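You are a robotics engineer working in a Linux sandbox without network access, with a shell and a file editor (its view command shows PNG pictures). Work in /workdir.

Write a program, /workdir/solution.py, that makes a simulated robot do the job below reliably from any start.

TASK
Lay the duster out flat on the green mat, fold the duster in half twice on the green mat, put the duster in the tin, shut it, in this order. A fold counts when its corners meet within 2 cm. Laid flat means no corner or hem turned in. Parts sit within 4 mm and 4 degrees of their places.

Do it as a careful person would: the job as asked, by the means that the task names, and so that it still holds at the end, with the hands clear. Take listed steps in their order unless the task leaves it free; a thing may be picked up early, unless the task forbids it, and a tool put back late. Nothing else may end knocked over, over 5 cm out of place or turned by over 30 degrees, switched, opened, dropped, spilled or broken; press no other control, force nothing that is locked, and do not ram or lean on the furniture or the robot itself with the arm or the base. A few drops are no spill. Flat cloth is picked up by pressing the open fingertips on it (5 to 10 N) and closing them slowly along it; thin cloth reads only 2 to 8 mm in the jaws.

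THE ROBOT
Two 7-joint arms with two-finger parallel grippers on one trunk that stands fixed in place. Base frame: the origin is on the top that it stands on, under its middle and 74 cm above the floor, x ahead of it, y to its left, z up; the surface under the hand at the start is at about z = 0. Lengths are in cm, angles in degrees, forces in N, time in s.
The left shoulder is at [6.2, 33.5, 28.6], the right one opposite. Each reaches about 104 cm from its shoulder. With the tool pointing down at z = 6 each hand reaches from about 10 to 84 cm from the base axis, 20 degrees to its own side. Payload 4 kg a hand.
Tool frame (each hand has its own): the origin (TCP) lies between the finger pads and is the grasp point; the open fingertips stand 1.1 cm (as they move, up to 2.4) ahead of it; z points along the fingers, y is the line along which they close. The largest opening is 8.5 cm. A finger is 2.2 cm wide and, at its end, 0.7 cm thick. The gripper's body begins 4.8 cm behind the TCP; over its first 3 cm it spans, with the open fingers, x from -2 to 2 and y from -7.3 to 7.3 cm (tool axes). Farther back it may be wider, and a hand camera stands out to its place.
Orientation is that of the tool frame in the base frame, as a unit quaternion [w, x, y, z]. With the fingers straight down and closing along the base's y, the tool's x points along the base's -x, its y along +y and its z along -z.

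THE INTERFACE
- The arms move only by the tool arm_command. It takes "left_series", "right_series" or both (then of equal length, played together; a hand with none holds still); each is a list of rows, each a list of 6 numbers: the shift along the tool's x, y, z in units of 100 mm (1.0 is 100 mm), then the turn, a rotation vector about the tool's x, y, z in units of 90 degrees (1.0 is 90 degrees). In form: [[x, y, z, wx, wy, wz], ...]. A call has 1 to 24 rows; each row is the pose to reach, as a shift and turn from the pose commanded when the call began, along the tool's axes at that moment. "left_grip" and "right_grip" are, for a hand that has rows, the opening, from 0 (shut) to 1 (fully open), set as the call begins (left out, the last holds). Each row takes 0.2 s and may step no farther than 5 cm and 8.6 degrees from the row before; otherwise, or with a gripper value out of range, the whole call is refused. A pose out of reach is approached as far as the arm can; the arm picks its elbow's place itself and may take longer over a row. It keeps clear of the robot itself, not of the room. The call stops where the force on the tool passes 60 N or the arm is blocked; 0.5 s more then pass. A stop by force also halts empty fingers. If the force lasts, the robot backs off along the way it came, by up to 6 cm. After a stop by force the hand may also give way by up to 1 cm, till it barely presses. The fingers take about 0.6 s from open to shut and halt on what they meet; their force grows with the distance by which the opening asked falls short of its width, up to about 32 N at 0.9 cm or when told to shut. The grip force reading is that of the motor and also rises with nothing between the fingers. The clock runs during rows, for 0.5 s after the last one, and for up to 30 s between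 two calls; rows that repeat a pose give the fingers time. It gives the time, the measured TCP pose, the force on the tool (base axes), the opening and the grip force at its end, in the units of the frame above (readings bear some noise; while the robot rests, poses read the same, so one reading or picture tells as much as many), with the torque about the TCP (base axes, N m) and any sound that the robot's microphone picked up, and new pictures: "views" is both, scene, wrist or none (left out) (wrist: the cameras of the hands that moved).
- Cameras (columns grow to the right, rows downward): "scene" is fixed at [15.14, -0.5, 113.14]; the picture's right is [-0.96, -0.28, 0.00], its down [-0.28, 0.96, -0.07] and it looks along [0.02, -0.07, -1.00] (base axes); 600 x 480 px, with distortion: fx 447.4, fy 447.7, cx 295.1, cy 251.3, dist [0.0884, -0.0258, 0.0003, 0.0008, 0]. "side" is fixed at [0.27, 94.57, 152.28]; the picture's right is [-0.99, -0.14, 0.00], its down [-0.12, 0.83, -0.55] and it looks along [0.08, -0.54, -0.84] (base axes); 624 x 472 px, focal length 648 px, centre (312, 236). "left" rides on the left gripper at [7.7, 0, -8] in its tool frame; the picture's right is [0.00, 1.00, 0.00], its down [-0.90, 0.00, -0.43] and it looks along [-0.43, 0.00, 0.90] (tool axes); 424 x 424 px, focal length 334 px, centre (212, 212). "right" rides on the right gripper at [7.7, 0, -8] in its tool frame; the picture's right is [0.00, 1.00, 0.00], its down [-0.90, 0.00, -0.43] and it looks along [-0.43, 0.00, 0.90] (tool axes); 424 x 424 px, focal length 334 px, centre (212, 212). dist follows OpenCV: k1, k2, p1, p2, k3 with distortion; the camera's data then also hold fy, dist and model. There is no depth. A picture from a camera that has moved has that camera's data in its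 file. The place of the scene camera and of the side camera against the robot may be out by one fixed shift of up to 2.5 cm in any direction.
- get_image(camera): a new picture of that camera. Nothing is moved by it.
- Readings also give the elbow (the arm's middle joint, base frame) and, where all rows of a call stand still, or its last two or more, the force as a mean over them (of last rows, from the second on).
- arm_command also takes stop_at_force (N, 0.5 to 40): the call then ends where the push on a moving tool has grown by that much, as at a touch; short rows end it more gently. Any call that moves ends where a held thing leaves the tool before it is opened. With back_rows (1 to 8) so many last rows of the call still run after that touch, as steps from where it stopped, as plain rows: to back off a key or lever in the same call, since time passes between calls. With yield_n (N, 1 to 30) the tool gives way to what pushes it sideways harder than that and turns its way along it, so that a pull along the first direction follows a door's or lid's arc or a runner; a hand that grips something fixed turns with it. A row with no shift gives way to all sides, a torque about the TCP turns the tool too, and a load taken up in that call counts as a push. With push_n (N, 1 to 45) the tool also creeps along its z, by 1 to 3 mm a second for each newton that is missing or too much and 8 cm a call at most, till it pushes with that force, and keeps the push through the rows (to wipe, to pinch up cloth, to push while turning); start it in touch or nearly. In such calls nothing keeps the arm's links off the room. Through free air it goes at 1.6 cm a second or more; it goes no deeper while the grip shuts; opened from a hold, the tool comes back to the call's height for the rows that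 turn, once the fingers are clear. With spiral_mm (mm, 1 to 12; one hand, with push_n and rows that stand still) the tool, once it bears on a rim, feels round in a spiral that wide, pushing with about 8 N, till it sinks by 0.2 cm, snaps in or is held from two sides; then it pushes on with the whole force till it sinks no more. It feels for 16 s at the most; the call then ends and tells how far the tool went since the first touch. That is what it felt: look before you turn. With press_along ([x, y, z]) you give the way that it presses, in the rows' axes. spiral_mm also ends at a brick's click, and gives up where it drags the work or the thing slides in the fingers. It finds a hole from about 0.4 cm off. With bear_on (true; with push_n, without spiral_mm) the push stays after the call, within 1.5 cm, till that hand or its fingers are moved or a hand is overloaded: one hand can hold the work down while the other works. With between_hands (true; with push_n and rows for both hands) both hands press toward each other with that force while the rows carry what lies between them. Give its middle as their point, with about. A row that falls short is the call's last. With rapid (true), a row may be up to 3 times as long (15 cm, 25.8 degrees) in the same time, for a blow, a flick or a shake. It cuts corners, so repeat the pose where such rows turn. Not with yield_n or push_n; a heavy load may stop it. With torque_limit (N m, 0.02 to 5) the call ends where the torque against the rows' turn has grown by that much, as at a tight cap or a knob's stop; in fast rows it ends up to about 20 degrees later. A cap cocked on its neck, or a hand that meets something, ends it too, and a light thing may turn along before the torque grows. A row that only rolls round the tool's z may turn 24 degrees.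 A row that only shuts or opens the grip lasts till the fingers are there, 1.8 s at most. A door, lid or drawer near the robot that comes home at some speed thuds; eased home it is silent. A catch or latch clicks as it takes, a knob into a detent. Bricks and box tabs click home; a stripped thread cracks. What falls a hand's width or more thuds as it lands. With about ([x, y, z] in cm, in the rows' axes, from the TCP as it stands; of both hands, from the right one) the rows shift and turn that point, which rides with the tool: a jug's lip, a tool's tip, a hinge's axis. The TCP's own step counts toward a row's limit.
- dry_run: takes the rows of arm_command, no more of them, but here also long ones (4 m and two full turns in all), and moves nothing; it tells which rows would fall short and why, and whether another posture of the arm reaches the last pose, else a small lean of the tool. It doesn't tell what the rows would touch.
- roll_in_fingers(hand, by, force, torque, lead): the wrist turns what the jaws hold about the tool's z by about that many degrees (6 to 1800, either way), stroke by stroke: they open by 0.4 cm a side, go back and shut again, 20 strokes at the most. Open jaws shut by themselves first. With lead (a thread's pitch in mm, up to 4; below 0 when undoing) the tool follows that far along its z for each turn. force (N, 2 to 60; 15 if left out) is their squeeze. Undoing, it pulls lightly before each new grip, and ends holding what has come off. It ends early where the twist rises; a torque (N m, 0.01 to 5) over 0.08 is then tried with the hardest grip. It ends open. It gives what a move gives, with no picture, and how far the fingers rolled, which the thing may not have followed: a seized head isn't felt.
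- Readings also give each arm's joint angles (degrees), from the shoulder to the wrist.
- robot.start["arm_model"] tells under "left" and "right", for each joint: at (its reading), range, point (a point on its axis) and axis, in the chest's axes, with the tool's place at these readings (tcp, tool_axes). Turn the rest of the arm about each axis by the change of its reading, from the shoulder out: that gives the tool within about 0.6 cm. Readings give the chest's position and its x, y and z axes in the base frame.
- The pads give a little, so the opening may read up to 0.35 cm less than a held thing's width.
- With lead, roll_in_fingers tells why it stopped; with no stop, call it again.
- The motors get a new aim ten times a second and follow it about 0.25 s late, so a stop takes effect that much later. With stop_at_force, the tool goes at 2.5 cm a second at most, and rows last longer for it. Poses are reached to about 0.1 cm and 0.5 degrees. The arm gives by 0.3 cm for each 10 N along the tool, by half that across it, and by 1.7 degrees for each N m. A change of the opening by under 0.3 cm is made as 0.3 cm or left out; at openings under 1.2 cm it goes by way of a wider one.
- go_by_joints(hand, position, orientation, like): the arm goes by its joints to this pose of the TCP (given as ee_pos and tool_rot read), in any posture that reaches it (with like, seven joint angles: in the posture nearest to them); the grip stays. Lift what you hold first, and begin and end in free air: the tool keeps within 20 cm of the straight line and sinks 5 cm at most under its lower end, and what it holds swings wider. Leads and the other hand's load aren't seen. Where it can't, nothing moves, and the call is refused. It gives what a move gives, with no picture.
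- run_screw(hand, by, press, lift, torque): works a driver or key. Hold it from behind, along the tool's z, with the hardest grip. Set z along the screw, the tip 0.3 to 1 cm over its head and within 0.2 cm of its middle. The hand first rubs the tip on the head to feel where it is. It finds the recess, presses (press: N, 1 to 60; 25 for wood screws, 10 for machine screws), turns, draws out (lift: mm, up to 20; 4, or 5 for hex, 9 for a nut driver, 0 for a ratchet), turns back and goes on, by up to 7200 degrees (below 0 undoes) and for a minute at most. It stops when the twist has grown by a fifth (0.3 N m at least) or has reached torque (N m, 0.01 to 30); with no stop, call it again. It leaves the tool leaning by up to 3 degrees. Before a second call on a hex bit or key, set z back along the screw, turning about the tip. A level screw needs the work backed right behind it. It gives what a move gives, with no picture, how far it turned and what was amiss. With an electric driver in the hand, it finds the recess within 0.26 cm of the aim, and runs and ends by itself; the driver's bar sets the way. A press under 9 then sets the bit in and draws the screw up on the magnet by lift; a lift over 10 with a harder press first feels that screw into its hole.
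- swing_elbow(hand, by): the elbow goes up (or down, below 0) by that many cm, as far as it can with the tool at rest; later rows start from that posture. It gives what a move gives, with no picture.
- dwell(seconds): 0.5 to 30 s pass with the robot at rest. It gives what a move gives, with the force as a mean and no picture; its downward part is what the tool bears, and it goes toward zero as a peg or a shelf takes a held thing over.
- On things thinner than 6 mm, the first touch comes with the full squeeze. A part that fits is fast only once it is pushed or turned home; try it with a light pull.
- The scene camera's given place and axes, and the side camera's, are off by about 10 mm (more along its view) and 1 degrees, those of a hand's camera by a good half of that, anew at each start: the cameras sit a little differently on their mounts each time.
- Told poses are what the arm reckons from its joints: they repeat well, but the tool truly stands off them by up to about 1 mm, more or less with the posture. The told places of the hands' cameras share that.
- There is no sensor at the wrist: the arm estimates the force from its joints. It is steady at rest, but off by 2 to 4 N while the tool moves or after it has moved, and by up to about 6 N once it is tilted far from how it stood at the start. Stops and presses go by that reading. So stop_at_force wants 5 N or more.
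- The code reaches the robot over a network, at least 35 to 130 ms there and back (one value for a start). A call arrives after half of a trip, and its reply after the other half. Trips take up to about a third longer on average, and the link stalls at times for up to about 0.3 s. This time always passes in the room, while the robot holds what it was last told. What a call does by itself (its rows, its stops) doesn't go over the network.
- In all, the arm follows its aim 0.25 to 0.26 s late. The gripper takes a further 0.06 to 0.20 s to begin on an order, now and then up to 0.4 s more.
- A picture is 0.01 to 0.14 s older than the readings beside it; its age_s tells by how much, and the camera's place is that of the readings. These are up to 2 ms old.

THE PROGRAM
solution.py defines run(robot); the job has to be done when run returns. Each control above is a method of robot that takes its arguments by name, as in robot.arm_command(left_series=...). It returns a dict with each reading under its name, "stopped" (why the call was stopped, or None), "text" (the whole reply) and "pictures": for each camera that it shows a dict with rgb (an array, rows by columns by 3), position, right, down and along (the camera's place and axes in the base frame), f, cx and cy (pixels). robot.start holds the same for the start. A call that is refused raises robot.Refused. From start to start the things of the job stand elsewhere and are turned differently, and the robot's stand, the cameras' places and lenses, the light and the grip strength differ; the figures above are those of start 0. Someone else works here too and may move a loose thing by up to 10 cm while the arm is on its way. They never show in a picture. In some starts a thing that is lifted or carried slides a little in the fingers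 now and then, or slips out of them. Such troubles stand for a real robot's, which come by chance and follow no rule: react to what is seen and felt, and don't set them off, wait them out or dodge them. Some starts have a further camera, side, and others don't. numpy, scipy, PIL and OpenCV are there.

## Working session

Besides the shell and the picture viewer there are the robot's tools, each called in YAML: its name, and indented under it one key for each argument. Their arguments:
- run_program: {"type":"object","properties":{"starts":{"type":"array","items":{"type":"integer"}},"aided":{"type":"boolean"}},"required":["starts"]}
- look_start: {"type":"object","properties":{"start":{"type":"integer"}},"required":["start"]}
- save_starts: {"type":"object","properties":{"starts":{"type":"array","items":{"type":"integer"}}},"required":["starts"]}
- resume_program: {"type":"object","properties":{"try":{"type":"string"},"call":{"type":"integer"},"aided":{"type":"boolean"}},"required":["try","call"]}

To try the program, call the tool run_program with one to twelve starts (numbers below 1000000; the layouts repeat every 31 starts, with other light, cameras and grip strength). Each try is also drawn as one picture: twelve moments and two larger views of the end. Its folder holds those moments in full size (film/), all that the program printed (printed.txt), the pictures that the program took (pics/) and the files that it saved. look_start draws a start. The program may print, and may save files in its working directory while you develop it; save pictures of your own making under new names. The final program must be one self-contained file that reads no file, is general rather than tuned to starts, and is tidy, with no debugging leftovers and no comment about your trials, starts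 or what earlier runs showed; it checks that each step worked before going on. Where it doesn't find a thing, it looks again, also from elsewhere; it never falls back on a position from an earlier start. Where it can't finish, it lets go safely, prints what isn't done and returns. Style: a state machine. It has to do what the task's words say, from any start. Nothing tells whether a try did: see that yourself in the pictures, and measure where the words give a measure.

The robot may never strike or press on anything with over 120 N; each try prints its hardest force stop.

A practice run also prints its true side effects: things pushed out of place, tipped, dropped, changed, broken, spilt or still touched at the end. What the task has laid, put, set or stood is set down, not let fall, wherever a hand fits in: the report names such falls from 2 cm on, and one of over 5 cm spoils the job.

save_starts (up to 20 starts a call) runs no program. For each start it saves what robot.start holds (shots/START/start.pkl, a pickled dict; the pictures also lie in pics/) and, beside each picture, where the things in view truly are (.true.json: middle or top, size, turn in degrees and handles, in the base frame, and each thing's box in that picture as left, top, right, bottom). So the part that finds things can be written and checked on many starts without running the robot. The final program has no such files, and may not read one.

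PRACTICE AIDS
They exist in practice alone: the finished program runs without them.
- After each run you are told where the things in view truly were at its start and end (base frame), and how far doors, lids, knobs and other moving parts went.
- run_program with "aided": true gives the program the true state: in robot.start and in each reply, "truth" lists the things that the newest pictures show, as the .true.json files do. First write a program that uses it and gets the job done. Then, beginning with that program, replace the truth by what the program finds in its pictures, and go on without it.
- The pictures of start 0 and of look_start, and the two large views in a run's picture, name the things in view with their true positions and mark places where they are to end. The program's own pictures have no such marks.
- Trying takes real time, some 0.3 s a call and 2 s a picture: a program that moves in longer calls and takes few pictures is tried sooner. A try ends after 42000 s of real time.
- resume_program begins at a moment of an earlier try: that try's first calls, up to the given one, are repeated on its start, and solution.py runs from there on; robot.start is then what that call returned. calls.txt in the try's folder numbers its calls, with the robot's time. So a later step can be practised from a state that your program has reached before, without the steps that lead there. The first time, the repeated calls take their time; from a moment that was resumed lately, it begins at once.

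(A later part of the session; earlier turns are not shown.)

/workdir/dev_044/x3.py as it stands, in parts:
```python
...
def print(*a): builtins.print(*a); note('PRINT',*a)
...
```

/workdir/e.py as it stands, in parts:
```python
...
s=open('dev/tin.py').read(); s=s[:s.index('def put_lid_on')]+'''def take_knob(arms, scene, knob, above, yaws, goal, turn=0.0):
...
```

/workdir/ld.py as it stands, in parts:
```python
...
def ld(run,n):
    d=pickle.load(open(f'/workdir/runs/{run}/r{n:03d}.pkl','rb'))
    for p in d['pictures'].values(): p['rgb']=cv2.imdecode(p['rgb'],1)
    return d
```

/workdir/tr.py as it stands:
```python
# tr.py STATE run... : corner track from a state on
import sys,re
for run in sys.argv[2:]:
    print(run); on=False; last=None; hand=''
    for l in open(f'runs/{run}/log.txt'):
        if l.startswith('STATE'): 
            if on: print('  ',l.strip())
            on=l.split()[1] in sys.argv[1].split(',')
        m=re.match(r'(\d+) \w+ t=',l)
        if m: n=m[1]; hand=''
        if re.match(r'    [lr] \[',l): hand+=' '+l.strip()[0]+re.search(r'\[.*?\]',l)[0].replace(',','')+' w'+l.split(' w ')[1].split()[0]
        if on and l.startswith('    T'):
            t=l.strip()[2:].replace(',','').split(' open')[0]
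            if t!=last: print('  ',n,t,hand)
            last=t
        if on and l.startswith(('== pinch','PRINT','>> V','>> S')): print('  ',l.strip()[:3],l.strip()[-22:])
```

View /workdir/m.png

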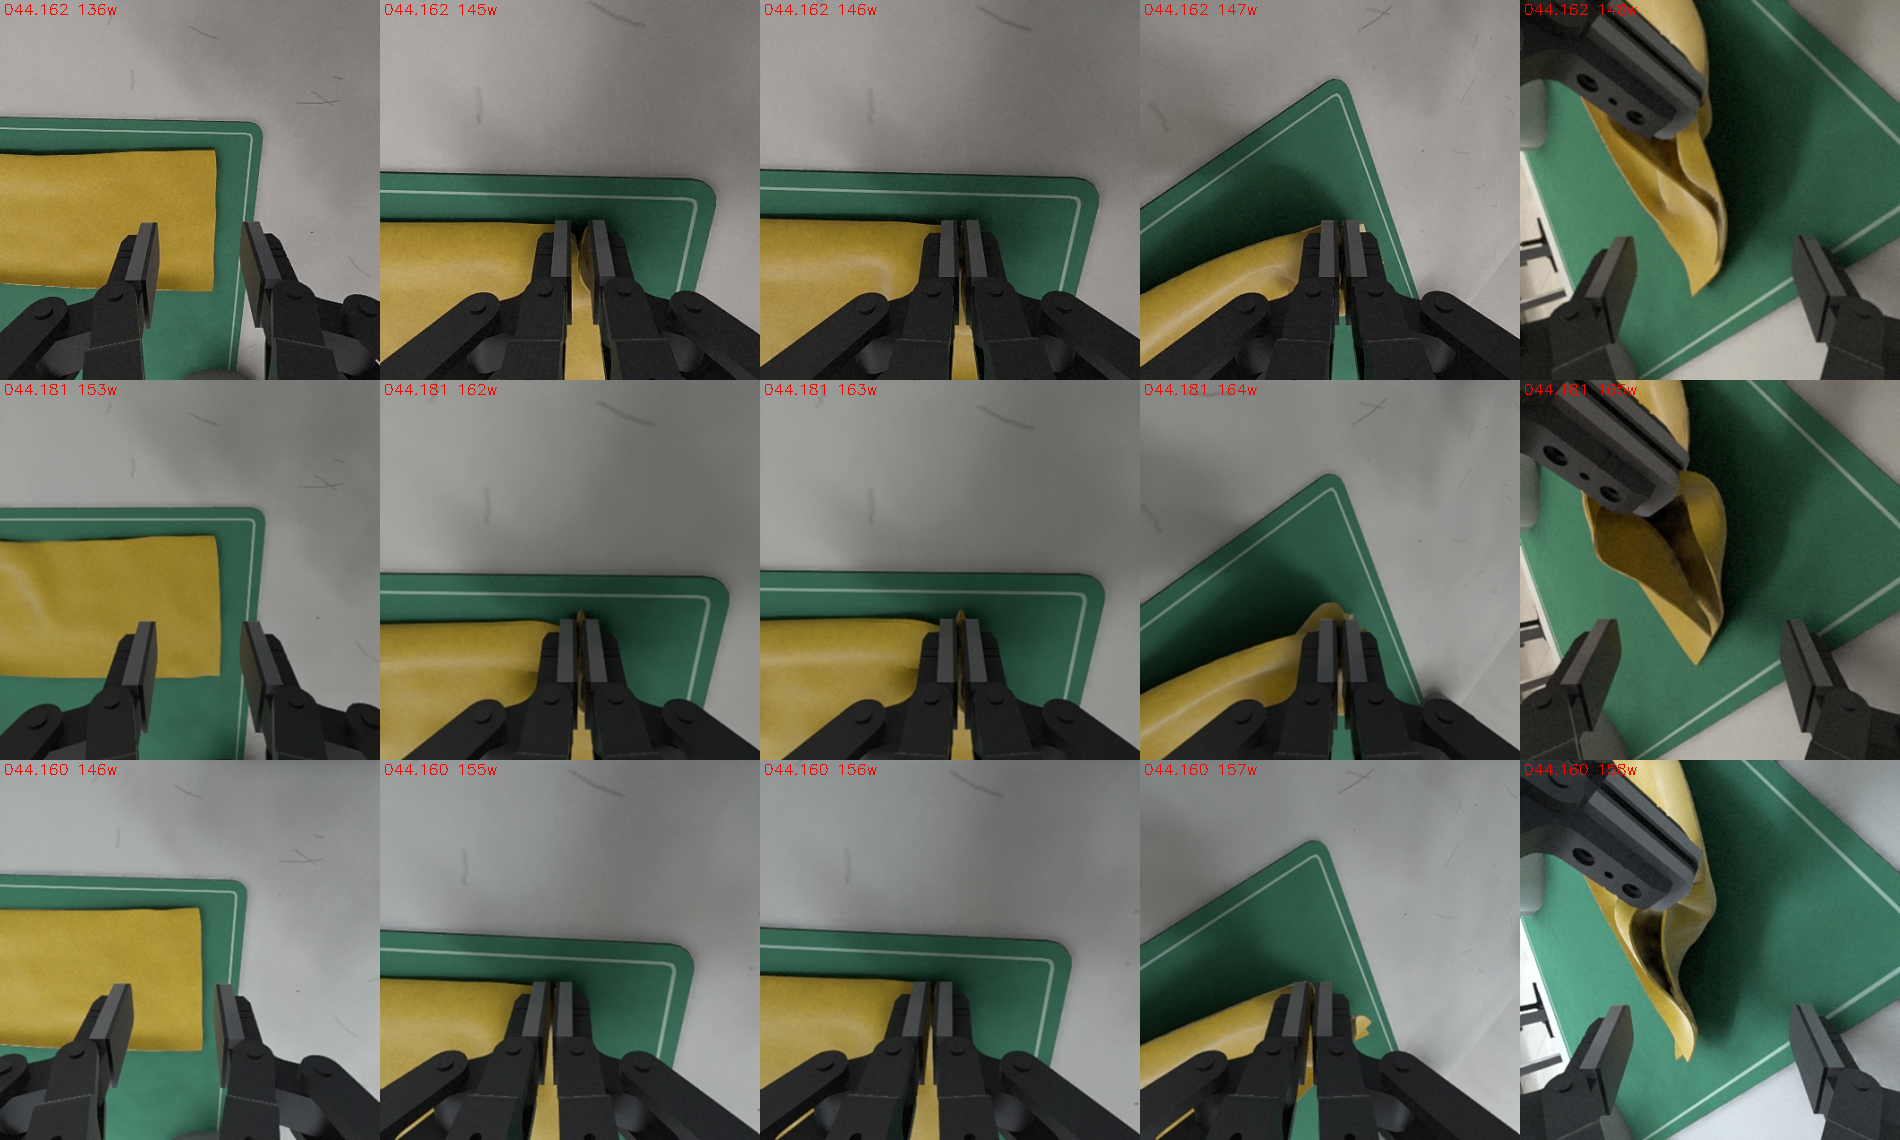

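```bash
cd /workdir; python3 tr.py stow 044_start157 044_start169 044_start173 044_start163 044_start160 044_start165 | cut -c1-170
```

```text
044_start157
   183 [[17.7 28.3 1.3] [18.1 29.4 1.4] [18.2 28.5 0.7] [18.2 29.0 0.5]] top 2.6  r[19.65 20.81 37.92] w8.51
   >>  >> S0
   197 [[17.7 28.6 1.2] [18.0 29.3 1.1] [18.1 28.5 0.6] [18.1 28.8 0.4]] top 3.5  r[24.54 19.17 2.81] w0.55
   198 [[17.7 28.7 1.1] [18.0 29.4 1.1] [18.1 28.5 0.5] [18.1 28.8 0.3]] top 3.9  r[24.52 19.21 3.28] w0.33
   ==  0 10.00 87.72] -> True
   199 [[17.0 25.3 11.4] [17.5 26.1 10.3] [16.1 23.3 11.1] [17.5 22.0 9.1]] top 22.1  r[24.68 22.49 21.38] w0.33
   200 [[32.9 -9.4 11.0] [33.1 -8.5 9.8] [32.6 -11.8 11.0] [34.6 -12.6 9.0]] top 21.9  r[40.67 -8.46 21.27] w0.33
   201 [[32.9 -9.1 11.0] [33.1 -8.2 9.9] [32.6 -11.7 11.0] [34.6 -12.4 8.9]] top 21.9  r[40.71 -8.41 21.26] w0.33
   202 [[35.9 -8.1 11.0] [36.1 -7.2 9.9] [35.6 -10.4 10.9] [37.3 -10.7 8.9]] top 22.0  r[43.69 -7.18 21.3] w0.33
   203 [[35.8 -7.9 11.1] [36.0 -7.0 9.9] [35.5 -10.3 11.0] [37.4 -10.9 9.0]] top 22.0  r[43.65 -7.18 21.32] w0.33
   204 [[32.7 -9.0 11.1] [32.9 -8.0 10.0] [32.4 -11.5 11.0] [34.3 -12.0 9.0]] top 22.0  r[40.57 -8.34 21.35] w0.33
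   205 [[32.7 -9.1 11.1] [32.9 -8.1 9.9] [32.5 -11.5 11.0] [34.4 -12.1 9.0]] top 22.0  r[40.62 -8.35 21.35] w0.33
   206 [[28.4 1.6 7.0] [28.6 2.5 5.9] [28.1 -0.7 7.0] [29.9 -1.1 4.9]] top 17.9  r[36.33 2.12 17.26] w0.33
   207 [[33.0 -9.7 1.0] [33.0 -8.8 1.0] [32.5 -11.4 1.7] [32.6 -10.2 0.8]] top 4.7  r[42.82 -14.57 3.82] w0.33
   208 [[33.0 -9.4 1.1] [33.0 -8.6 1.1] [32.4 -11.1 1.6] [32.5 -9.9 0.8]] top 3.4  r[43.19 -15.68 4.1] w2.74
   STATE check_tin after call 209 t 431.8
044_start169
   179 [[17.4 28.6 1.4] [17.8 29.4 1.4] [17.7 28.3 0.5] [17.7 28.7 0.3]] top 2.2  r[20.15 18.74 37.79] w8.53
   >>  >> S0
   193 [[17.4 28.8 1.4] [17.6 29.3 1.5] [17.5 28.4 0.4] [17.6 28.5 0.3]] top 3.6  r[24.1 19.58 2.88] w0.48
   194 [[17.3 28.8 1.4] [17.5 29.4 1.4] [17.5 28.4 0.4] [17.6 28.5 0.3]] top 3.8  r[24.04 19.62 3.12] w0.43
   ==  0 10.00 89.30] -> True
   195 [[16.6 24.8 10.5] [17.2 25.3 9.6] [15.7 23.0 10.9] [17.5 23.1 8.8]] top 22.0  r[24.13 22.83 21.3] w0.41
   196 [[41.4 6.6 10.3] [42.0 6.2 9.1] [39.2 5.6 10.5] [40.7 4.6 8.6]] top 22.0  r[45.42 0.22 21.26] w0.41
   197 [[41.2 6.4 10.2] [41.9 6.1 9.1] [39.3 5.7 10.5] [40.7 4.6 8.6]] top 22.0  r[45.41 0.25 21.25] w0.41
   198 [[50.1 15.3 6.4] [50.5 14.8 5.2] [47.4 14.0 6.5] [48.9 13.2 4.7]] top 18.0  r[53.39 8.42 17.27] w0.41
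   199 [[41.8 6.0 1.6] [42.8 6.3 1.6] [39.8 6.0 1.1] [41.1 6.0 0.7]] top 4.8  r[41.1 -4.56 3.88] w0.41
   200 [[41.7 5.8 1.6] [42.7 6.1 1.6] [39.8 5.9 1.1] [41.0 5.8 0.7]] top 4.3  r[40.21 -5.44 4.14] w2.8
   STATE check_tin after call 201 t 428.9
044_start173
   179 [[18.2 28.3 1.9] [18.2 29.2 0.9] [17.8 28.3 0.5] [17.8 28.6 0.3]] top 2.4  r[24.46 16.72 38.0] w8.52
   >>  >> S1
   193 [[18.1 28.6 2.0] [18.1 28.9 0.9] [17.8 28.3 0.7] [17.8 28.4 0.5]] top 3.4  r[24.68 19.05 2.91] w0.48
   194 [[18.1 28.5 1.9] [18.1 28.8 0.9] [17.8 28.2 0.6] [17.8 28.4 0.4]] top 3.8  r[24.68 18.92 3.31] w0.48
   ==  0 15.00 88.91] -> True
   195 [[16.9 26.3 11.9] [16.8 24.6 10.7] [16.5 23.2 10.9] [17.5 21.2 8.8]] top 21.9  r[24.81 22.15 21.35] w0.48
   196 [[40.5 8.4 11.7] [40.6 7.2 10.7] [40.2 5.6 11.0] [41.2 3.9 8.9]] top 21.9  r[48.67 4.99 21.25] w0.48
   197 [[40.5 8.2 11.7] [40.6 6.9 10.6] [40.2 5.3 10.9] [41.3 3.6 8.8]] top 21.9  r[48.65 5.01 21.26] w0.48
   198 [[40.7 20.4 8.0] [41.0 19.6 6.9] [40.4 16.8 7.0] [41.5 16.2 4.7]] top 17.9  r[48.8 16.27 17.34] w0.48
   199 [[40.6 5.7 1.8] [40.7 5.6 0.9] [40.0 4.5 0.7] [41.4 6.6 0.6]] top 5.1  r[48.77 -1.53 3.91] w0.48
   200 [[40.6 5.9 1.8] [40.7 5.9 0.8] [40.0 4.8 0.6] [41.4 6.9 0.5]] top 3.4  r[48.77 -2.73 4.19] w2.88
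   STATE check_tin after call 201 t 427.7
044_start163
   189 [[18.3 28.1 1.5] [18.1 28.6 0.5] [17.9 28.0 0.6] [17.8 28.5 0.3]] top 1.9  r[23.25 16.76 37.84] w8.52
   >>  >> S1
   203 [[18.1 28.3 1.3] [18.0 28.8 0.5] [17.9 28.1 0.5] [17.7 28.3 0.3]] top 3.5  r[24.84 18.83 2.91] w0.36
   204 [[18.1 28.4 1.3] [18.0 28.9 0.5] [17.8 28.2 0.5] [17.7 28.3 0.3]] top 3.5  r[24.81 18.87 3.4] w0.36
   ==  0 15.00 89.13] -> True
   205 [[17.9 25.0 10.1] [18.0 23.5 8.6] [18.1 22.3 8.4] [18.5 19.8 6.8]] top 21.3  r[24.89 21.96 21.26] w0.36
   206 [[30.0 7.0 10.1] [29.7 5.3 8.7] [29.4 4.0 8.6] [29.3 1.5 7.0]] top 21.4  r[36.14 2.65 21.35] w0.36
   207 [[29.9 6.9 10.0] [29.6 5.2 8.6] [29.4 3.8 8.5] [29.3 1.1 6.9]] top 21.4  r[36.12 2.69 21.32] w0.36
   208 [[33.1 18.6 6.3] [32.9 17.1 4.7] [32.7 15.8 4.4] [32.5 12.6 2.7]] top 17.3  r[39.15 13.64 17.25] w0.36
   209 [[30.0 6.4 1.8] [30.0 6.8 1.2] [29.9 6.9 1.0] [30.0 7.4 0.8]] top 4.1  r[34.36 -3.66 3.91] w0.36
   210 [[30.1 6.5 1.9] [30.1 6.9 1.2] [30.0 7.0 1.1] [30.1 7.4 0.8]] top 3.3  r[34.08 -4.81 4.23] w2.76
   STATE check_tin after call 211 t 446.9
044_start160
   188 [[17.3 27.7 0.8] [17.4 28.6 0.6] [17.5 28.3 0.5] [17.5 28.6 0.3]] top 1.6  r[22.81 16.71 38.04] w8.53
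   >>  >> S1
   202 [[17.6 28.6 0.8] [17.5 29.3 0.6] [17.6 28.9 0.4] [17.5 28.7 0.3]] top 2.5  r[24.33 18.76 2.91] w1.05
   203 [[17.6 28.7 0.8] [17.5 29.4 0.6] [17.6 29.0 0.4] [17.5 28.7 0.3]] top 2.8  r[24.34 18.75 3.41] w1.05
   ==  0 15.00 89.60] -> True
   204 [[17.2 24.1 9.8] [18.1 24.7 7.9] [17.9 24.3 7.7] [18.2 22.7 7.1]] top 20.5  r[24.37 21.98 21.3] w1.05
   205 [[39.4 -1.5 9.8] [40.3 -1.5 7.7] [40.2 -1.8 7.5] [39.9 -3.9 7.1]] top 20.5  r[46.08 -4.53 21.3] w1.05
   206 [[39.5 -1.3 9.8] [40.4 -1.1 7.8] [40.2 -1.5 7.5] [40.1 -3.1 7.1]] top 20.5  r[46.07 -4.53 21.31] w1.05
   207 [[42.1 10.1 5.8] [43.1 10.4 3.8] [42.8 10.1 3.6] [42.8 8.6 3.0]] top 16.5  r[48.57 6.5 17.28] w1.05
   208 [[39.6 -0.8 0.9] [40.4 0.3 0.8] [40.1 0.2 0.6] [40.2 0.2 0.5]] top 3.5  r[44.5 -11.14 3.88] w1.05
   209 [[39.6 -0.6 0.9] [40.4 0.5 0.9] [40.1 0.5 0.6] [40.2 0.4 0.5]] top 2.8  r[44.3 -12.25 4.16] w3.43
   STATE check_tin after call 210 t 452.5
044_start165
   191 [[17.8 28.2 1.5] [18.1 29.0 1.2] [17.9 28.3 0.6] [17.7 28.6 0.5]] top 2.4  r[25.65 16.76 37.88] w8.51
   >>  >> S1
   205 [[17.7 28.6 1.4] [18.1 29.3 1.1] [17.9 28.7 0.7] [17.7 28.6 0.6]] top 2.7  r[24.62 18.73 2.84] w1.13
   206 [[17.9 29.0 1.4] [18.2 29.7 1.1] [18.0 29.1 0.6] [17.7 28.6 0.5]] top 2.8  r[24.66 18.83 3.18] w1.03
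   ==  0 15.00 88.87] -> True
   207 [[17.4 25.6 9.9] [18.3 25.7 8.4] [17.6 24.9 8.1] [17.6 23.4 7.5]] top 20.9  r[24.62 21.95 21.29] w1.03
   208 [[33.1 -6.9 9.5] [34.1 -6.2 8.0] [33.7 -7.2 7.7] [34.2 -9.2 7.3]] top 20.6  r[40.78 -6.56 21.21] w0.81
   209 [[33.0 -6.8 9.6] [33.9 -6.1 8.0] [33.6 -7.1 7.7] [33.9 -8.6 7.4]] top 20.6  r[40.77 -6.56 21.2] w0.81
   210 [[28.9 4.3 5.8] [29.8 5.1 4.3] [29.4 4.1 3.9] [29.7 2.6 3.5]] top 16.7  r[36.88 4.11 17.31] w0.81
   211 [[32.8 -7.3 1.6] [32.9 -6.0 1.5] [32.2 -6.5 1.0] [32.1 -6.6 0.8]] top 3.8  r[43.09 -12.56 3.78] w0.76
   212 [[32.8 -7.3 1.6] [32.9 -6.0 1.5] [32.2 -6.5 1.0] [32.1 -6.7 0.8]] top 2.5  r[43.47 -13.69 4.12] w3.15
   STATE check_tin after call 213 t 469.1
```

```bash
cd /workdir; cat > t28.py <<'E'
# packet pinches: width sequence, y of hand
import sys,glob,re,ast
for r in sys.argv[1:]:
  for d in sorted(glob.glob(f'runs/{r}_start*'),key=lambda s:int(s.split('start')[-1])):
    st=None; seq=[]; top=None
    for l in open(d+'/log.txt'):
        if l.startswith('STATE'): st=l.split()[1]
        if st not in sys.argv[0:0]+['stow']: continue
        m=re.match(r'(\d+) \w+ t=',l)
        if m: n=m[1]; push='push_n' in l; cmd=l
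        if l.startswith('    T') and not seq: top=l.split(' top ')[1].split()[0]
        if l.startswith('    r [') and push:
            p=ast.literal_eval(l[6:l.index(']')+1]); F=ast.literal_eval(l[l.index(' F ')+3:].split(']')[0]+']'); seq.append(f"{l.split(' w ')[1].split()[0]}({F[1]:.0f},{F[2]:.0f},z{p[2]:.1f})")
        if l.startswith('== pinch'): print(d[5:],n,'top',top,l.split(']')[-2].strip(),' '.join(seq[:1]+seq[2::2]+seq[-1:])); seq=[]
E
python3 t28.py 042 044
```

```text
042_start126 203 top 2.5 6.20 10.00 89.78 6.33(-2,11,z2.3) 5.04(-10,12,z2.5) 3.4(-6,11,z2.8) 2.17(-6,10,z2.8) 0.61(-1,6,z2.9) 0.36(-0,4,z3.0)
042_start126 222 top 3.3 6.80 10.00 89.78 6.99(-2,10,z2.2) 5.57(-3,12,z2.4) 4.01(-4,10,z2.7) 2.72(-4,10,z2.8) 1.48(-5,10,z2.9) 0.61(0,3,z2.9) 0.61(0,3,z2.9)
042_start128 202 top 2.7 5.20 10.00 92.25 5.32(-2,10,z2.5) 3.8(-6,10,z2.7) 2.0(-3,8,z2.8) 1.16(2,0,z2.9) 0.44(-1,2,z2.9)
042_start129 193 top 2.0 6.20 10.00 89.75 6.36(-2,10,z2.3) 4.96(-5,11,z2.5) 3.36(-7,15,z2.7) 2.04(-4,15,z2.7) 0.95(-2,6,z2.9) 0.81(-3,6,z2.9)
042_start135 200 top 2.2 5.20 10.00 87.64 5.32(-2,10,z2.5) 3.84(-9,10,z2.6) 2.07(-5,10,z2.7) 0.59(-5,7,z2.8) 0.41(-2,5,z2.8)
042_start140 192 top 3.6 5.20 10.00 88.70 5.31(-2,11,z2.5) 3.6(-9,8,z2.7) 1.91(-6,11,z2.8) 0.56(-4,3,z2.9) 0.53(-3,2,z2.9)
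042_start141 204 top 2.3 6.20 10.00 89.50 6.33(-3,9,z2.3) 5.0(-8,9,z2.5) 3.4(-9,10,z2.7) 2.07(-5,8,z2.8) 0.81(-3,4,z3.1) 0.7(-2,2,z3.2)
042_start143 191 top 2.3 5.20 10.00 92.59 5.35(-2,12,z2.5) 3.92(-8,11,z2.7) 2.21(-4,11,z2.8) 1.15(-4,4,z2.9) 1.09(-3,5,z2.9)
042_start144 203 top 1.9 6.20 10.00 88.04 6.32(-2,9,z2.3) 5.08(-9,13,z2.5) 3.56(-10,13,z2.7) 2.16(-5,13,z2.7) 1.0(-6,5,z2.9) 0.52(-5,5,z2.9)
042_start145 192 top 2.7 5.20 10.00 89.06 5.31(-3,12,z2.5) 3.53(-2,9,z2.7) 1.85(-4,11,z2.7) 0.63(-5,5,z2.9) 0.63(-4,4,z2.9)
042_start146 194 top 2.4 6.20 10.00 89.50 6.32(-2,12,z2.3) 4.96(-8,12,z2.5) 3.32(-7,10,z2.7) 1.71(-1,10,z2.7) 0.47(-4,6,z2.9) 0.47(-2,4,z2.9)
042_start146 213 top 3.5 6.80 10.00 89.50 6.97(-3,13,z2.1) 5.67(-8,12,z2.4) 3.91(-6,9,z2.6) 2.79(-5,10,z2.7) 1.4(-4,14,z2.8) 0.37(-3,5,z2.9) 0.37(-3,5,z2.9)
042_start146 233 top 5.0 7.40 10.00 89.50 7.53(-1,7,z1.9) 6.23(-6,10,z2.2) 4.5(-8,10,z2.5) 3.19(-5,8,z2.7) 1.83(-4,8,z2.8) 0.47(-2,3,z2.9) 0.47(-2,2,z2.9)
044_start155 208 top 2.7 5.70 10.00 90.82 5.81(-4,10,z2.5) 4.29(-7,11,z2.7) 2.81(-5,9,z2.9) 1.48(-4,9,z3.0) 0.99(-3,3,z3.0) 0.99(-3,3,z3.0)
044_start157 198 top 2.6 5.70 10.00 87.72 5.81(-2,7,z2.3) 4.4(-8,9,z2.5) 2.77(-5,11,z2.6) 1.41(-2,8,z2.7) 0.55(-1,2,z2.8) 0.55(-1,2,z2.8)
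044_start158 202 top 2.5 5.70 15.00 87.42 5.84(-3,15,z2.4) 4.49(-13,15,z2.6) 2.88(-11,19,z2.8) 1.52(-7,15,z2.8) 1.15(-6,5,z2.9) 1.15(-6,5,z2.9)
044_start160 203 top 1.6 5.70 15.00 89.60 5.88(-2,12,z2.4) 4.59(-10,14,z2.6) 2.99(-9,14,z2.7) 1.6(-6,14,z2.8) 1.05(-2,2,z2.9) 1.05(-2,2,z2.9)
044_start161 282 top 2.1 5.70 10.00 88.29 5.83(-2,9,z2.4) 4.28(-9,10,z2.6) 2.74(-5,10,z2.8) 1.22(-4,9,z2.8) 0.43(-3,2,z2.9) 0.43(-3,2,z2.9)
044_start162 193 top 3.0 5.70 10.00 89.95 5.76(-1,11,z2.4) 4.35(-6,10,z2.6) 2.68(-2,9,z2.7) 1.37(-5,10,z2.8) 0.76(-3,5,z2.9) 0.76(-3,5,z2.9)
044_start163 204 top 1.9 5.70 15.00 89.13 5.85(-3,12,z2.4) 4.41(-10,14,z2.6) 2.64(-7,15,z2.7) 1.17(-6,14,z2.8) 0.36(-2,2,z2.9) 0.36(-2,2,z2.9)
044_start165 206 top 2.4 5.70 15.00 88.87 5.89(-4,17,z2.4) 4.53(-15,18,z2.5) 2.88(-6,12,z2.7) 1.52(-9,18,z2.8) 1.13(-4,6,z2.8) 1.13(-4,6,z2.8)
044_start167 238 top 2.8 5.70 10.00 88.49 5.8(-3,11,z2.4) 4.2(-7,10,z2.6) 2.72(-6,11,z2.7) 1.4(-2,9,z2.8) 0.8(-1,3,z2.9) 0.8(-1,3,z2.9)
044_start169 194 top 2.2 5.70 10.00 89.30 5.84(-2,10,z2.4) 4.48(-8,12,z2.6) 2.95(1,12,z2.7) 1.2(-2,11,z2.8) 0.48(-3,4,z2.9) 0.48(-3,4,z2.9)
044_start173 194 top 2.4 5.70 15.00 88.91 5.84(-3,13,z2.4) 4.48(-6,13,z2.6) 2.96(-6,14,z2.7) 1.64(-6,15,z2.8) 0.48(1,3,z2.9) 0.48(1,3,z2.9)
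044_start181 211 top 2.2 5.70 15.00 87.19 5.92(-4,15,z2.4) 4.59(-11,15,z2.5) 2.99(-12,16,z2.7) 1.56(-6,14,z2.8) 0.65(-2,4,z2.9) 0.65(-2,4,z2.9)
```

```bash
cd /workdir; for s in 157 169 173 163 160 165; do ls runs/044_start$s/r*.pkl | xargs -n1 basename | tr -d 'r.pkl' | awk '$1>178 && $1<209' | tr '\n' ' '; echo; done
```

```text
181 183 185 197 198 199 200 201 202 203 204 205 206 207 208 
179 181 193 194 195 196 197 198 199 200 203 206 
179 181 193 194 195 196 197 198 199 200 203 206 
187 189 191 203 204 205 206 207 208 
186 188 190 202 203 204 205 206 207 208 
180 189 191 193 205 206 207 208 
```

```bash
cd /workdir; python3 c.py 6 320 044_start157 185w 197w 199d 207w 208w 208s 044_start169 181w 193w 195d 199w 200w 200s 044_start173 181w 193w 195d 199w 200w 200s 044_start160 190w 202w 204d 208w 209w 209s 2>&1 | tail -2
```

```text
(no output)
```

View /workdir/m.png

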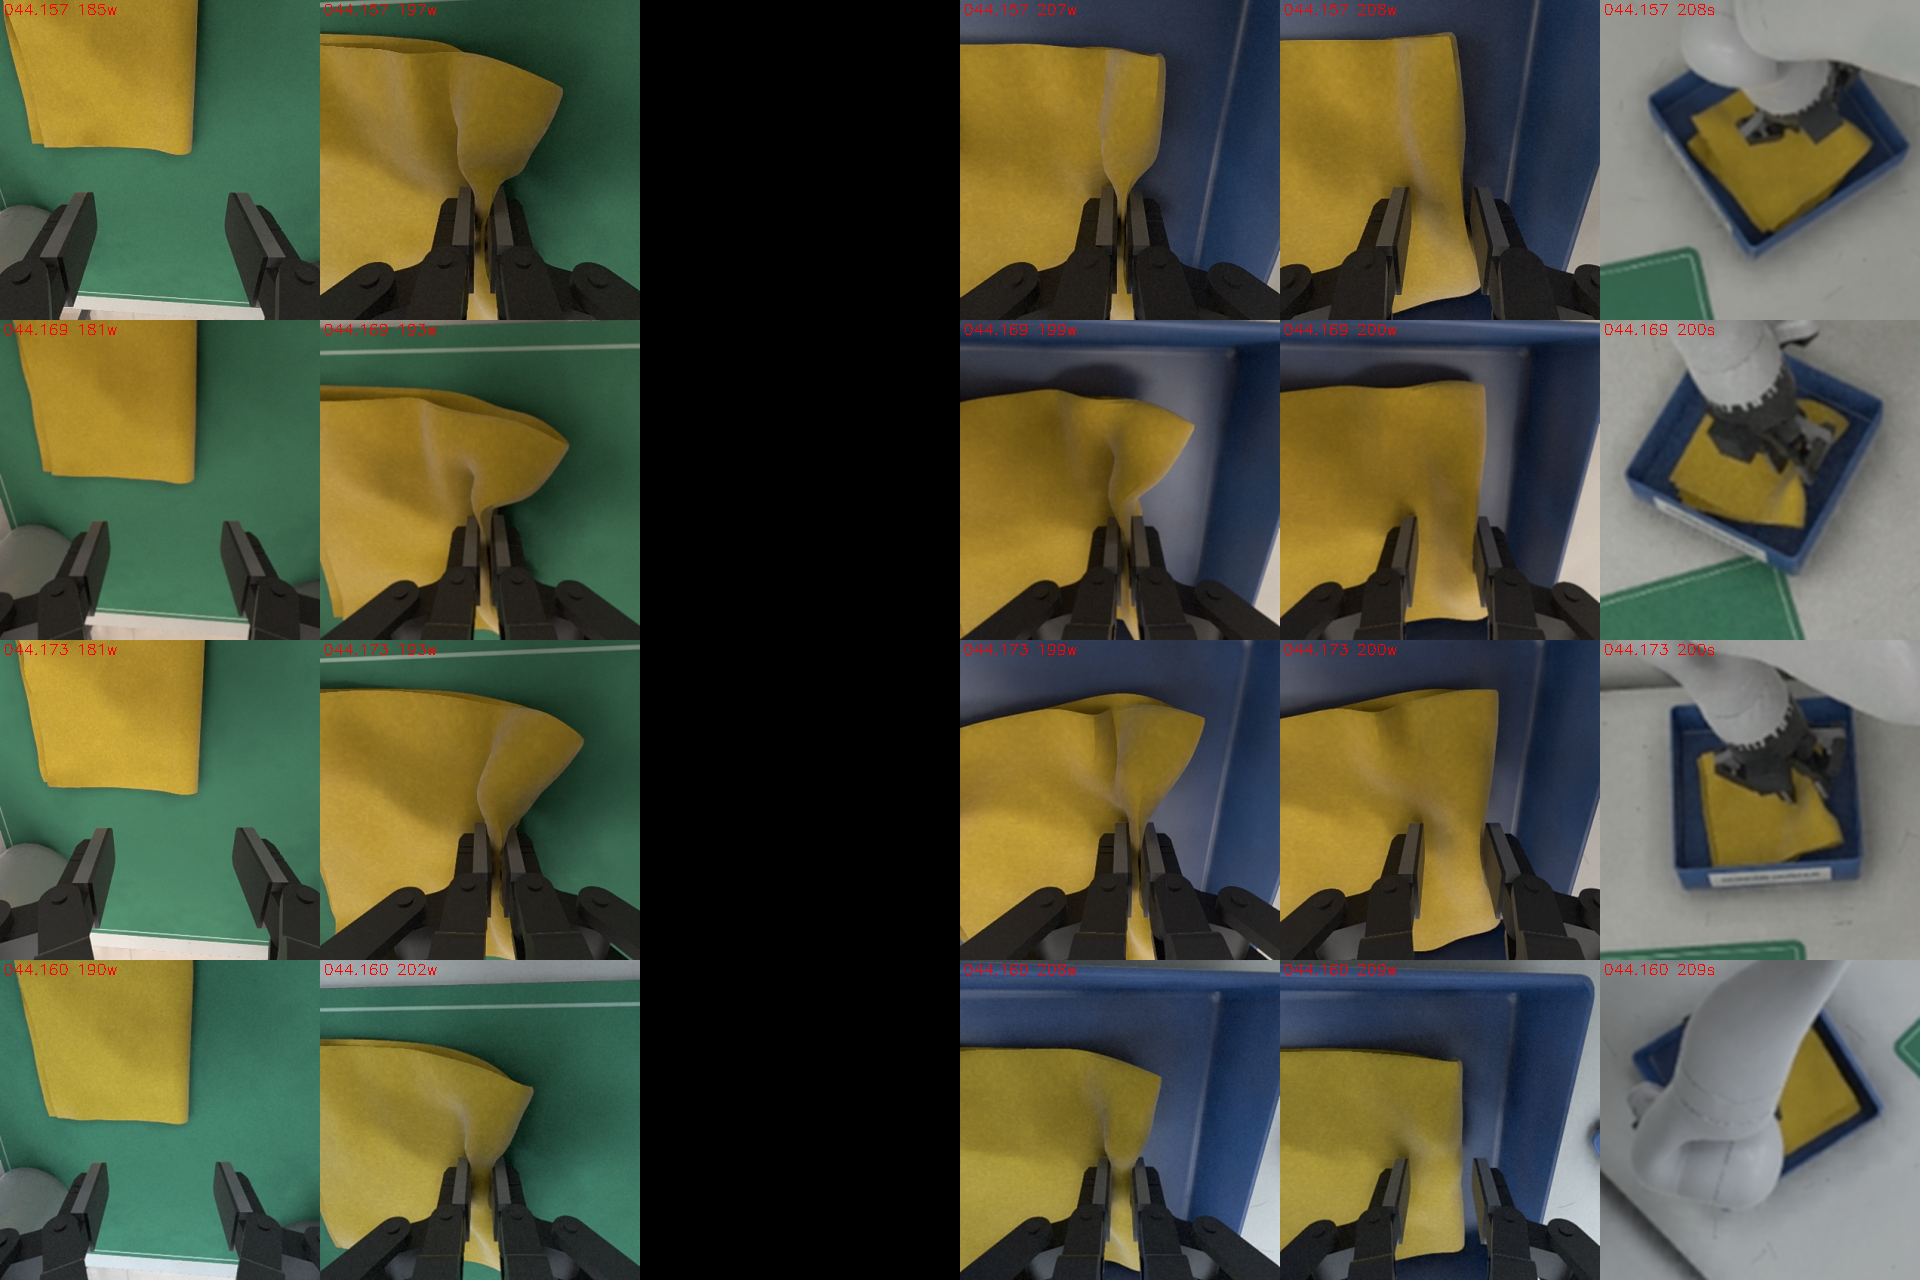

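```bash
cd /workdir; for f in st4 st5 st6 st8; do echo "## $f"; grep -v "^_p2\|^def play2\|^Arms.play\|looking\|^_so\|start_over" dev/$f.py | head -32 | cut -c1-210; done; ls dev/old; grep -ln "take_packet\|stow" dev/*.py dev/old/* dev_0*/*.py | tr '\n' ' '
```

```text
## st4

STARTS=[int(s) for s in '8 26 13 3 0 6 7 9 10 12 14 18'.split()]
def idx(): return STARTS.index(startno()) if startno() in STARTS else startno()%12
LIMIT.update(t=700,real=4300)
_take_packet=take_packet
def take_packet(hands,outline,packet):
    global AT_PACKET,SCOOP_BACK,SCOOP_IN
    k=idx()%3; note('>> S%d'%k)
    if k<2:
        w=[5.2,6.2][k]; AT_PACKET=AT_PACKET._replace(opening=w,depth=w/2-.9); return _take_packet(hands,outline,packet)
    keep=SCOOP_BACK,SCOOP_IN; SCOOP_BACK,SCOOP_IN=1.6,.33
    try: hands.scoop(outline,outline.rim_toward(packet.centre,packet.yaw)+.3*unit(packet.yaw-90),packet.yaw+180,[6.0,7.0][idx()//3%2])
    finally: SCOOP_BACK,SCOOP_IN=keep
    note('== pinch -> scooped'); return SCOOP_DEPTH
    if LIMIT.get('look') and VIEWS and not a and 'views' not in k and list(rows)==['right'] and rows['right'][-1][2]<8 and 'push_n' not in k and LIMIT['look']>1: k['views']='wrist'
    return _p2(self,rows,*a,**k)
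    f=getattr(Job,name)
    def g(self):
        LIMIT['look']=2
        try: return f(self)
        finally: LIMIT['look']=0
    setattr(Job,name,g)
if os.environ.get('V')=='2':
    def run(robot):
        job=begin(robot); job.find_things(); job.make_room(); job.scene.duster=np.array([24,15.]); job.fold_twice(); job.scene.duster=np.array([24,22.])
        job.robot._r.poly=Rect((24.7,22),0,14.2).corners(); job.put_back(); job.stow()
## st5

STARTS=[int(s) for s in '6 13 26 9 0 18 8 7 12 3 10 14'.split()]
def idx(): return STARTS.index(startno()) if startno() in STARTS else startno()%12
LIMIT.update(t=800,real=4000)
_begin=begin
def begin(robot):
    global FLIP_ASIDE,AT_CREASE
    FLIP_ASIDE=[10.,9.][idx()//2%2]; AT_CREASE=AT_CREASE._replace(layers=[.25,.21,.25][idx()%3]); return _begin(robot)
_take_packet=take_packet
def take_packet(hands,outline,packet):
    global RAISE_PATH,AT_CREASE
    k=idx()%2*2; note('>> S%d'%k)
    if k<2: return _take_packet(hands,outline,packet)
    keep=RAISE_PATH,AT_CREASE; RAISE_PATH=((2.2, 2.6, 2.5, 8), (2.9, 2.8, 4.5, 17), (3.8, 3.3, 6.5, 23)); AT_CREASE=AT_CREASE._replace(layers=.45)
    try: hands.scoop(outline,packet.facing(packet.yaw+180),8.)
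    finally: RAISE_PATH,AT_CREASE=keep
    note('== pinch -> scooped',hands.arms.width('right')); return SCOOP_DEPTH
watch(None,'straighten_strip',True)
    if LIMIT.get('look') and VIEWS and not a and 'views' not in k and list(rows)==['right'] and rows['right'][-1][2]<8 and 'push_n' not in k and LIMIT['look']>1: k['views']='wrist'
    return _p2(self,rows,*a,**k)
    f=getattr(Job,name)
    def g(self):
        LIMIT['look']=2; note('>> V aside',FLIP_ASIDE,'layers',AT_CREASE.layers)
        try: return f(self)
        finally: LIMIT['look']=0
    setattr(Job,name,g)
    print('START OVER')
    if self.arms.reading['time']>430: raise Enough
    return _so(self)
def shut(self): raise Enough
Job.shut=shut
if os.environ.get('V')=='2':
## st6

STARTS=[int(s) for s in '125 126 128 129 135 139 140 141 143 144 145 146'.split()]
def idx(): return STARTS.index(startno()) if startno() in STARTS else startno()%12
LIMIT.update(t=950,real=4600)
_begin=begin
def begin(robot):
    global AT_PACKET
    AT_PACKET=AT_PACKET._replace(opening=[5.2,6.2][idx()%2]); return _begin(robot)
_take_packet=take_packet
def take_packet(hands,outline,packet):
    note('>> S%d'%(idx()%2)); return _take_packet(hands,outline,packet)
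watch(None,'straighten_strip',True)
    f=getattr(Job,name)
    def g(self):
        LIMIT['look']=1; note('>> V aside',FLIP_ASIDE,'layers',DRAPE_SKEW)
        try: return f(self)
        finally: LIMIT['look']=0
    setattr(Job,name,g)
    print('START OVER'); return _so(self)
## st8

STARTS=[int(s) for s in '125 126 128 129 135 139 140 141 143 144 145 146'.split()]
def idx(): return STARTS.index(startno()) if startno() in STARTS else startno()%12
LIMIT.update(t=900,real=3900)
_begin=begin
def begin(robot):
    global FLIP_ASIDE,FLIP_PATH
    v=idx()%3
    if v==1: FLIP_ASIDE=10.
    if v==2: FLIP_PATH=[(a,b,c,0) for a,b,c,d in FLIP_PATH]
    return _begin(robot)
watch(None,'straighten_strip',True)
_mv=Arms.move
def mv(self,routes,*a,**k):
    if VIEWS and k.get('turn')==5 and k.get('step')==1.5 and len(routes.get('right',()))==6 and LIMIT.get('look') and np.ndim(routes['right'])==2:
        R=routes['right']; return all([_mv(self,{'right':R[i:j]},*a,**k,views='both') for i,j in((0,2),(2,3),(3,4),(4,6))])
    return _mv(self,routes,*a,**k)
Arms.move=mv
    f=getattr(Job,name)
    def g(self):
        LIMIT['look']=level; note('>> V aside',FLIP_ASIDE,'layers',FLIP_PATH[2][3])
        try: return f(self)
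        finally: LIMIT['look']=0
    setattr(Job,name,g)
    print('START OVER'); raise Enough
PV=[(.5,3.4),(1.1,4.6),(1.6,5.4),(1.9,6.2)]
def trial(self):
    hands,arms,scene,hand=self.hands,self.arms,self.scene,'right'; scene.park('left')
    for k in range(4):
        if _tm.time()-self.robot.t0>LIMIT['real']: break
        note('>> P begin'); outline=scene.find_duster(); packet=outline.fit((FOLDED,FOLDED)).facing(scene.mat.yaw-90)
        d,o=PV[(idx()+k*(1 if idx()//4%2 else 3))%4]; pinch=AT_PACKET._replace(depth=d,opening=o)
e1.py
e10.py
e11.py
e12.py
e13.py
e2.py
e3.py
e4.py
e5.py
e6.py
e7.py
e8.py
e9.py
lib0.py
work.py
x0.py
x1.py
x2.py
dev/fold2.py dev/fold3.py dev/fold4.py dev/lid1.py dev/main.py dev/st4.py dev/st5.py dev/st6.py dev/st7.py dev/st9.py dev/tin.py dev/tri.py dev/two.py dev_028/lid1.py dev_028/main.py dev_028/tin.py dev_029/lid1.py dev_029/main.py dev_029/tin.py dev_030/fold2.py dev_030/lid1.py dev_030/main.py dev_030/tin.py dev_031/fold2.py dev_031/fold3.py dev_031/lid1.py dev_031/main.py dev_031/tin.py dev_037/fold2.py dev_037/fold3.py dev_037/fold4.py dev_037/lid1.py dev_037/main.py dev_037/tin.py dev_037/tri.py dev_037/two.py dev_038/fold2.py dev_038/fold3.py dev_038/fold4.py dev_038/lid1.py dev_038/main.py dev_038/st4.py dev_038/tin.py dev_038/tri.py dev_038/two.py dev_039/fold2.py dev_039/fold3.py dev_039/fold4.py dev_039/lid1.py dev_039/main.py dev_039/st4.py dev_039/st5.py dev_039/tin.py dev_039/tri.py dev_039/two.py dev_040/fold2.py dev_040/fold3.py dev_040/fold4.py dev_040/lid1.py dev_040/main.py dev_040/st4.py dev_040/st5.py dev_040/st6.py dev_040/tin.py dev_040/tri.py dev_040/two.py dev_041/fold2.py dev_041/fold3.py dev_041/fold4.py dev_041/lid1.py dev_041/main.py dev_041/st4.py dev_041/st5.py dev_041/st6.py dev_041/tin.py dev_041/tri.py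 dev_041/two.py dev_043/fold2.py dev_043/fold3.py dev_043/fold4.py dev_043/lid1.py dev_043/main.py dev_043/st4.py dev_043/st5.py dev_043/st6.py dev_043/st7.py dev_043/tin.py dev_043/tri.py dev_043/two.py dev_044/fold2.py dev_044/fold3.py dev_044/fold4.py dev_044/lid1.py dev_044/main.py dev_044/st4.py dev_044/st5.py dev_044/st6.py dev_044/st7.py dev_044/st9.py dev_044/tin.py dev_044/tri.py dev_044/two.py 
```

```bash
cd /workdir; cat ld.py; cat dev/cloth.py; python3 - <<'E'
from ld import *
for s,n in ((155,207),(157,197),(158,201),(160,202),(161,281),(162,192),(163,203),(165,205),(167,237),(169,193),(173,193),(181,210)):
    print(s,list(ld(f'044_start{s}',n)['pictures']))
E
```

```text
import pickle,cv2,glob,numpy as np
def ld(run,n):
    d=pickle.load(open(f'/workdir/runs/{run}/r{n:03d}.pkl','rb'))
    for p in d['pictures'].values(): p['rgb']=cv2.imdecode(p['rgb'],1)
    return d


# ---------------------------------------------------------------- the duster's outline

SIDE = 27.8
HEM, DIAGONAL = 27.3, 39.1
FOLDED = SIDE / 2 + 0.2
RIM_STEP = 0.1


class Tip:
    """A point of the outline that juts out; quality tells how much it looks like a plain corner."""

    def __init__(self, place, inward, quality):
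        self.place, self.inward, self.quality = place, inward, quality


def line_through(points):
    """Middle of points and their direction, from the first to the last."""
    middle = points.mean(0)
    along = np.linalg.svd(points - middle, full_matrices=False)[2][0]
    return middle, along * np.sign(along @ (points[-1] - points[0]))


def cross(a, b):
    return a[..., 0] * b[..., 1] - a[..., 1] * b[..., 0]


class Outline(Chart):
    """The duster as seen from above: its rim, anticlockwise in even steps, and its tips."""

    def __init__(self, sights, centre, reach, z=0.3):
        super().__init__(sights, "yellow", centre, reach, RIM_STEP, z)
        self.keep_largest(RIM_STEP)
        self.tips, self.open = [], np.zeros(len(self.rim), bool)
        if self.area > 4:
            rim = gaussian_filter1d(self.rim[::-1], 1.5, axis=0, mode="wrap")
            walked = np.r_[0, np.linalg.norm(np.diff(rim, axis=0), axis=1).cumsum()]
            self.rim = np.c_[tuple(np.interp(np.arange(0, walked[-1], RIM_STEP), walked, c) for c in rim.T)]
            self.open = self.read(cv2.erode(np.uint8(self.seen | self.mask), self.disc(0.4), borderValue=0), self.rim) > 0
            self.centre = self.xy[self.mask].mean(0)
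            self.find_tips()

    def stretch(self, first, last):
        return np.arange(first, last) % len(self.rim)

    def find_tips(self):
        before, after = self.rim - np.roll(self.rim, 12, 0), np.roll(self.rim, -12, 0) - self.rim
        turn = np.degrees(np.arctan2(cross(before, after), (before * after).sum(1)))
        for i in np.flatnonzero((turn > 32) & (turn == maximum_filter1d(turn, 25, mode="wrap"))):
            if not self.open[self.stretch(i - 20, i + 20)].all():
                continue
            (a, to_tip), (b, away) = (line_through(self.rim[self.stretch(i + k, i + k + 17)]) for k in (-21, 5))
            angle = 180 - np.degrees(np.arctan2(cross(to_tip, away), to_tip @ away))
            apex = a + to_tip * cross(b - a, away) / max(cross(to_tip, away), 0.2)
            blunt = np.linalg.norm(self.rim[self.stretch(i - 5, i + 6)] - apex, axis=1).min()
            quality = np.exp(-((angle - 88) / 26)**2 - (max(blunt - 0.2, 0) / 0.3)**2)
            self.tips.append(Tip(apex if blunt < 0.4 else self.rim[i], heading(away - to_tip), quality))

    def fit(self, size):
        """The rectangle of a size whose sides follow most of the outline without cutting through it."""
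        rim, half = self.rim[self.open | (self.open.sum() < 30)][::3], np.asarray(size) / 2
        tries = []
        for yaw in range(0, 180, 2):
            axes = np.array([unit(yaw), unit(yaw + 90)])
            along = self.rim @ axes.T
            tries += [Rect(np.array(c) @ axes, yaw, size) for c in product(*zip(along.min(0) + half, along.max(0) - half))]
        gaps = np.array([rect.outside(rim) for rect in tries])
        best = tries[(np.exp(-(gaps / 0.5)**2) - 2 * (gaps > 0.8)).sum(1).argmax()]
        v = least_squares(lambda v: Rect(v[:2], v[2], size).outside(rim), np.r_[best.centre, best.yaw],
                          loss="cauchy", f_scale=0.3, max_nfev=20).x
        return Rect(v[:2], v[2], size)

    def tip_near(self, place, within):
        """The most corner-like tip near a place, if there is one."""
        return max((t for t in self.tips if dist(t.place, place) < within), key=lambda t: t.quality, default=None)

    def corner_tips(self, rect):
        """The tips at a rectangle's corners; where none is seen, the corner or the outline's nearest point stands in."""
        tips = []
        for k, corner in enumerate(rect.corners()):
            tip, gaps = self.tip_near(corner, 3.5), np.linalg.norm(self.rim - corner, axis=1)
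            place = tip.place if tip else self.rim[gaps.argmin()] if self.open[gaps.argmin()] else corner
            tips.append(Tip(place, rect.yaw + 225 + 90 * k, tip.quality + 0.01 if tip else 0))
        return tips

    def share(self, rect):
        """The duster's area against a rectangle's, counting what is hidden of the rectangle as covered."""
        hidden = ~self.seen & ~self.mask & (rect.outside(self.xy) < 0)
        return (self.area + hidden.sum() * self.cell**2) / rect.size.prod()

    def farthest(self, direction):
        """The point of the outline that lies farthest in a direction."""
        place = self.rim[(self.rim @ unit(direction)).argmax()]
        return Tip(place, heading(self.centre - place), 0)

    def rim_toward(self, place, direction):
        """Where a line from a place inside the outline leaves it."""
        offsets = self.rim - place
        return self.rim[(offsets @ unit(direction) / np.linalg.norm(offsets, axis=1)).argmax()]

    def between(self, a, b):
        """The length of the rim between two places on it, the shorter way round."""
        steps = abs(np.subtract(*(np.linalg.norm(self.rim - place, axis=1).argmin() for place in (a, b))))
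        return min(steps, len(self.rim) - steps) * RIM_STEP

    def misfit(self, rect):
        """How far (cm) the outline falls short of a rectangle at the most, and how far it juts out of it."""
        gaps = rect.outside(self.rim[self.open])
        return -gaps.min(initial=0), gaps.max(initial=0)

    def flaws(self, tips):
        """By how much (cm) the diagonals between four tips fall short, and the outline bulges beyond them."""
        corners = np.array([tip.place for tip in tips])
        sides = np.roll(corners, -1, 0) - corners
        beyond = cross(self.rim[self.open][:, None] - corners, sides) / np.maximum(np.linalg.norm(sides, axis=1), 1)
        return DIAGONAL - np.linalg.norm(corners[:2] - corners[2:], axis=1).min(), beyond.max(initial=0)

    def differs(self, earlier):
        """Whether this outline, as far as it is seen, is not where an earlier one was."""
        rims = [self.rim[self.open][::5], earlier.rim[earlier.open][::5]]
        rims[1] = rims[1][self.read(cv2.erode(np.uint8(self.seen), self.disc(1.0)), rims[1]) > 0]
        rims[0] = rims[0][earlier.read(cv2.erode(np.uint8(earlier.seen), self.disc(1.0)), rims[0]) > 0]
        if not len(self.rim):
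            return True
        gaps = np.hstack([np.linalg.norm(a[:, None] - b[::3], axis=-1).min(1) for a, b in zip(rims, (earlier.rim, self.rim))])
        return len(gaps) > 0 and np.mean(gaps > 1.5) > 0.35
155 ['scene', 'right']
157 ['scene', 'right']
158 ['scene', 'right']
160 ['scene', 'right']
161 ['scene', 'right']
162 ['scene', 'right']
163 ['scene', 'right']
165 ['scene', 'right']
167 ['scene', 'right']
169 ['scene', 'right']
173 ['scene', 'right']
181 ['scene', 'right']
```

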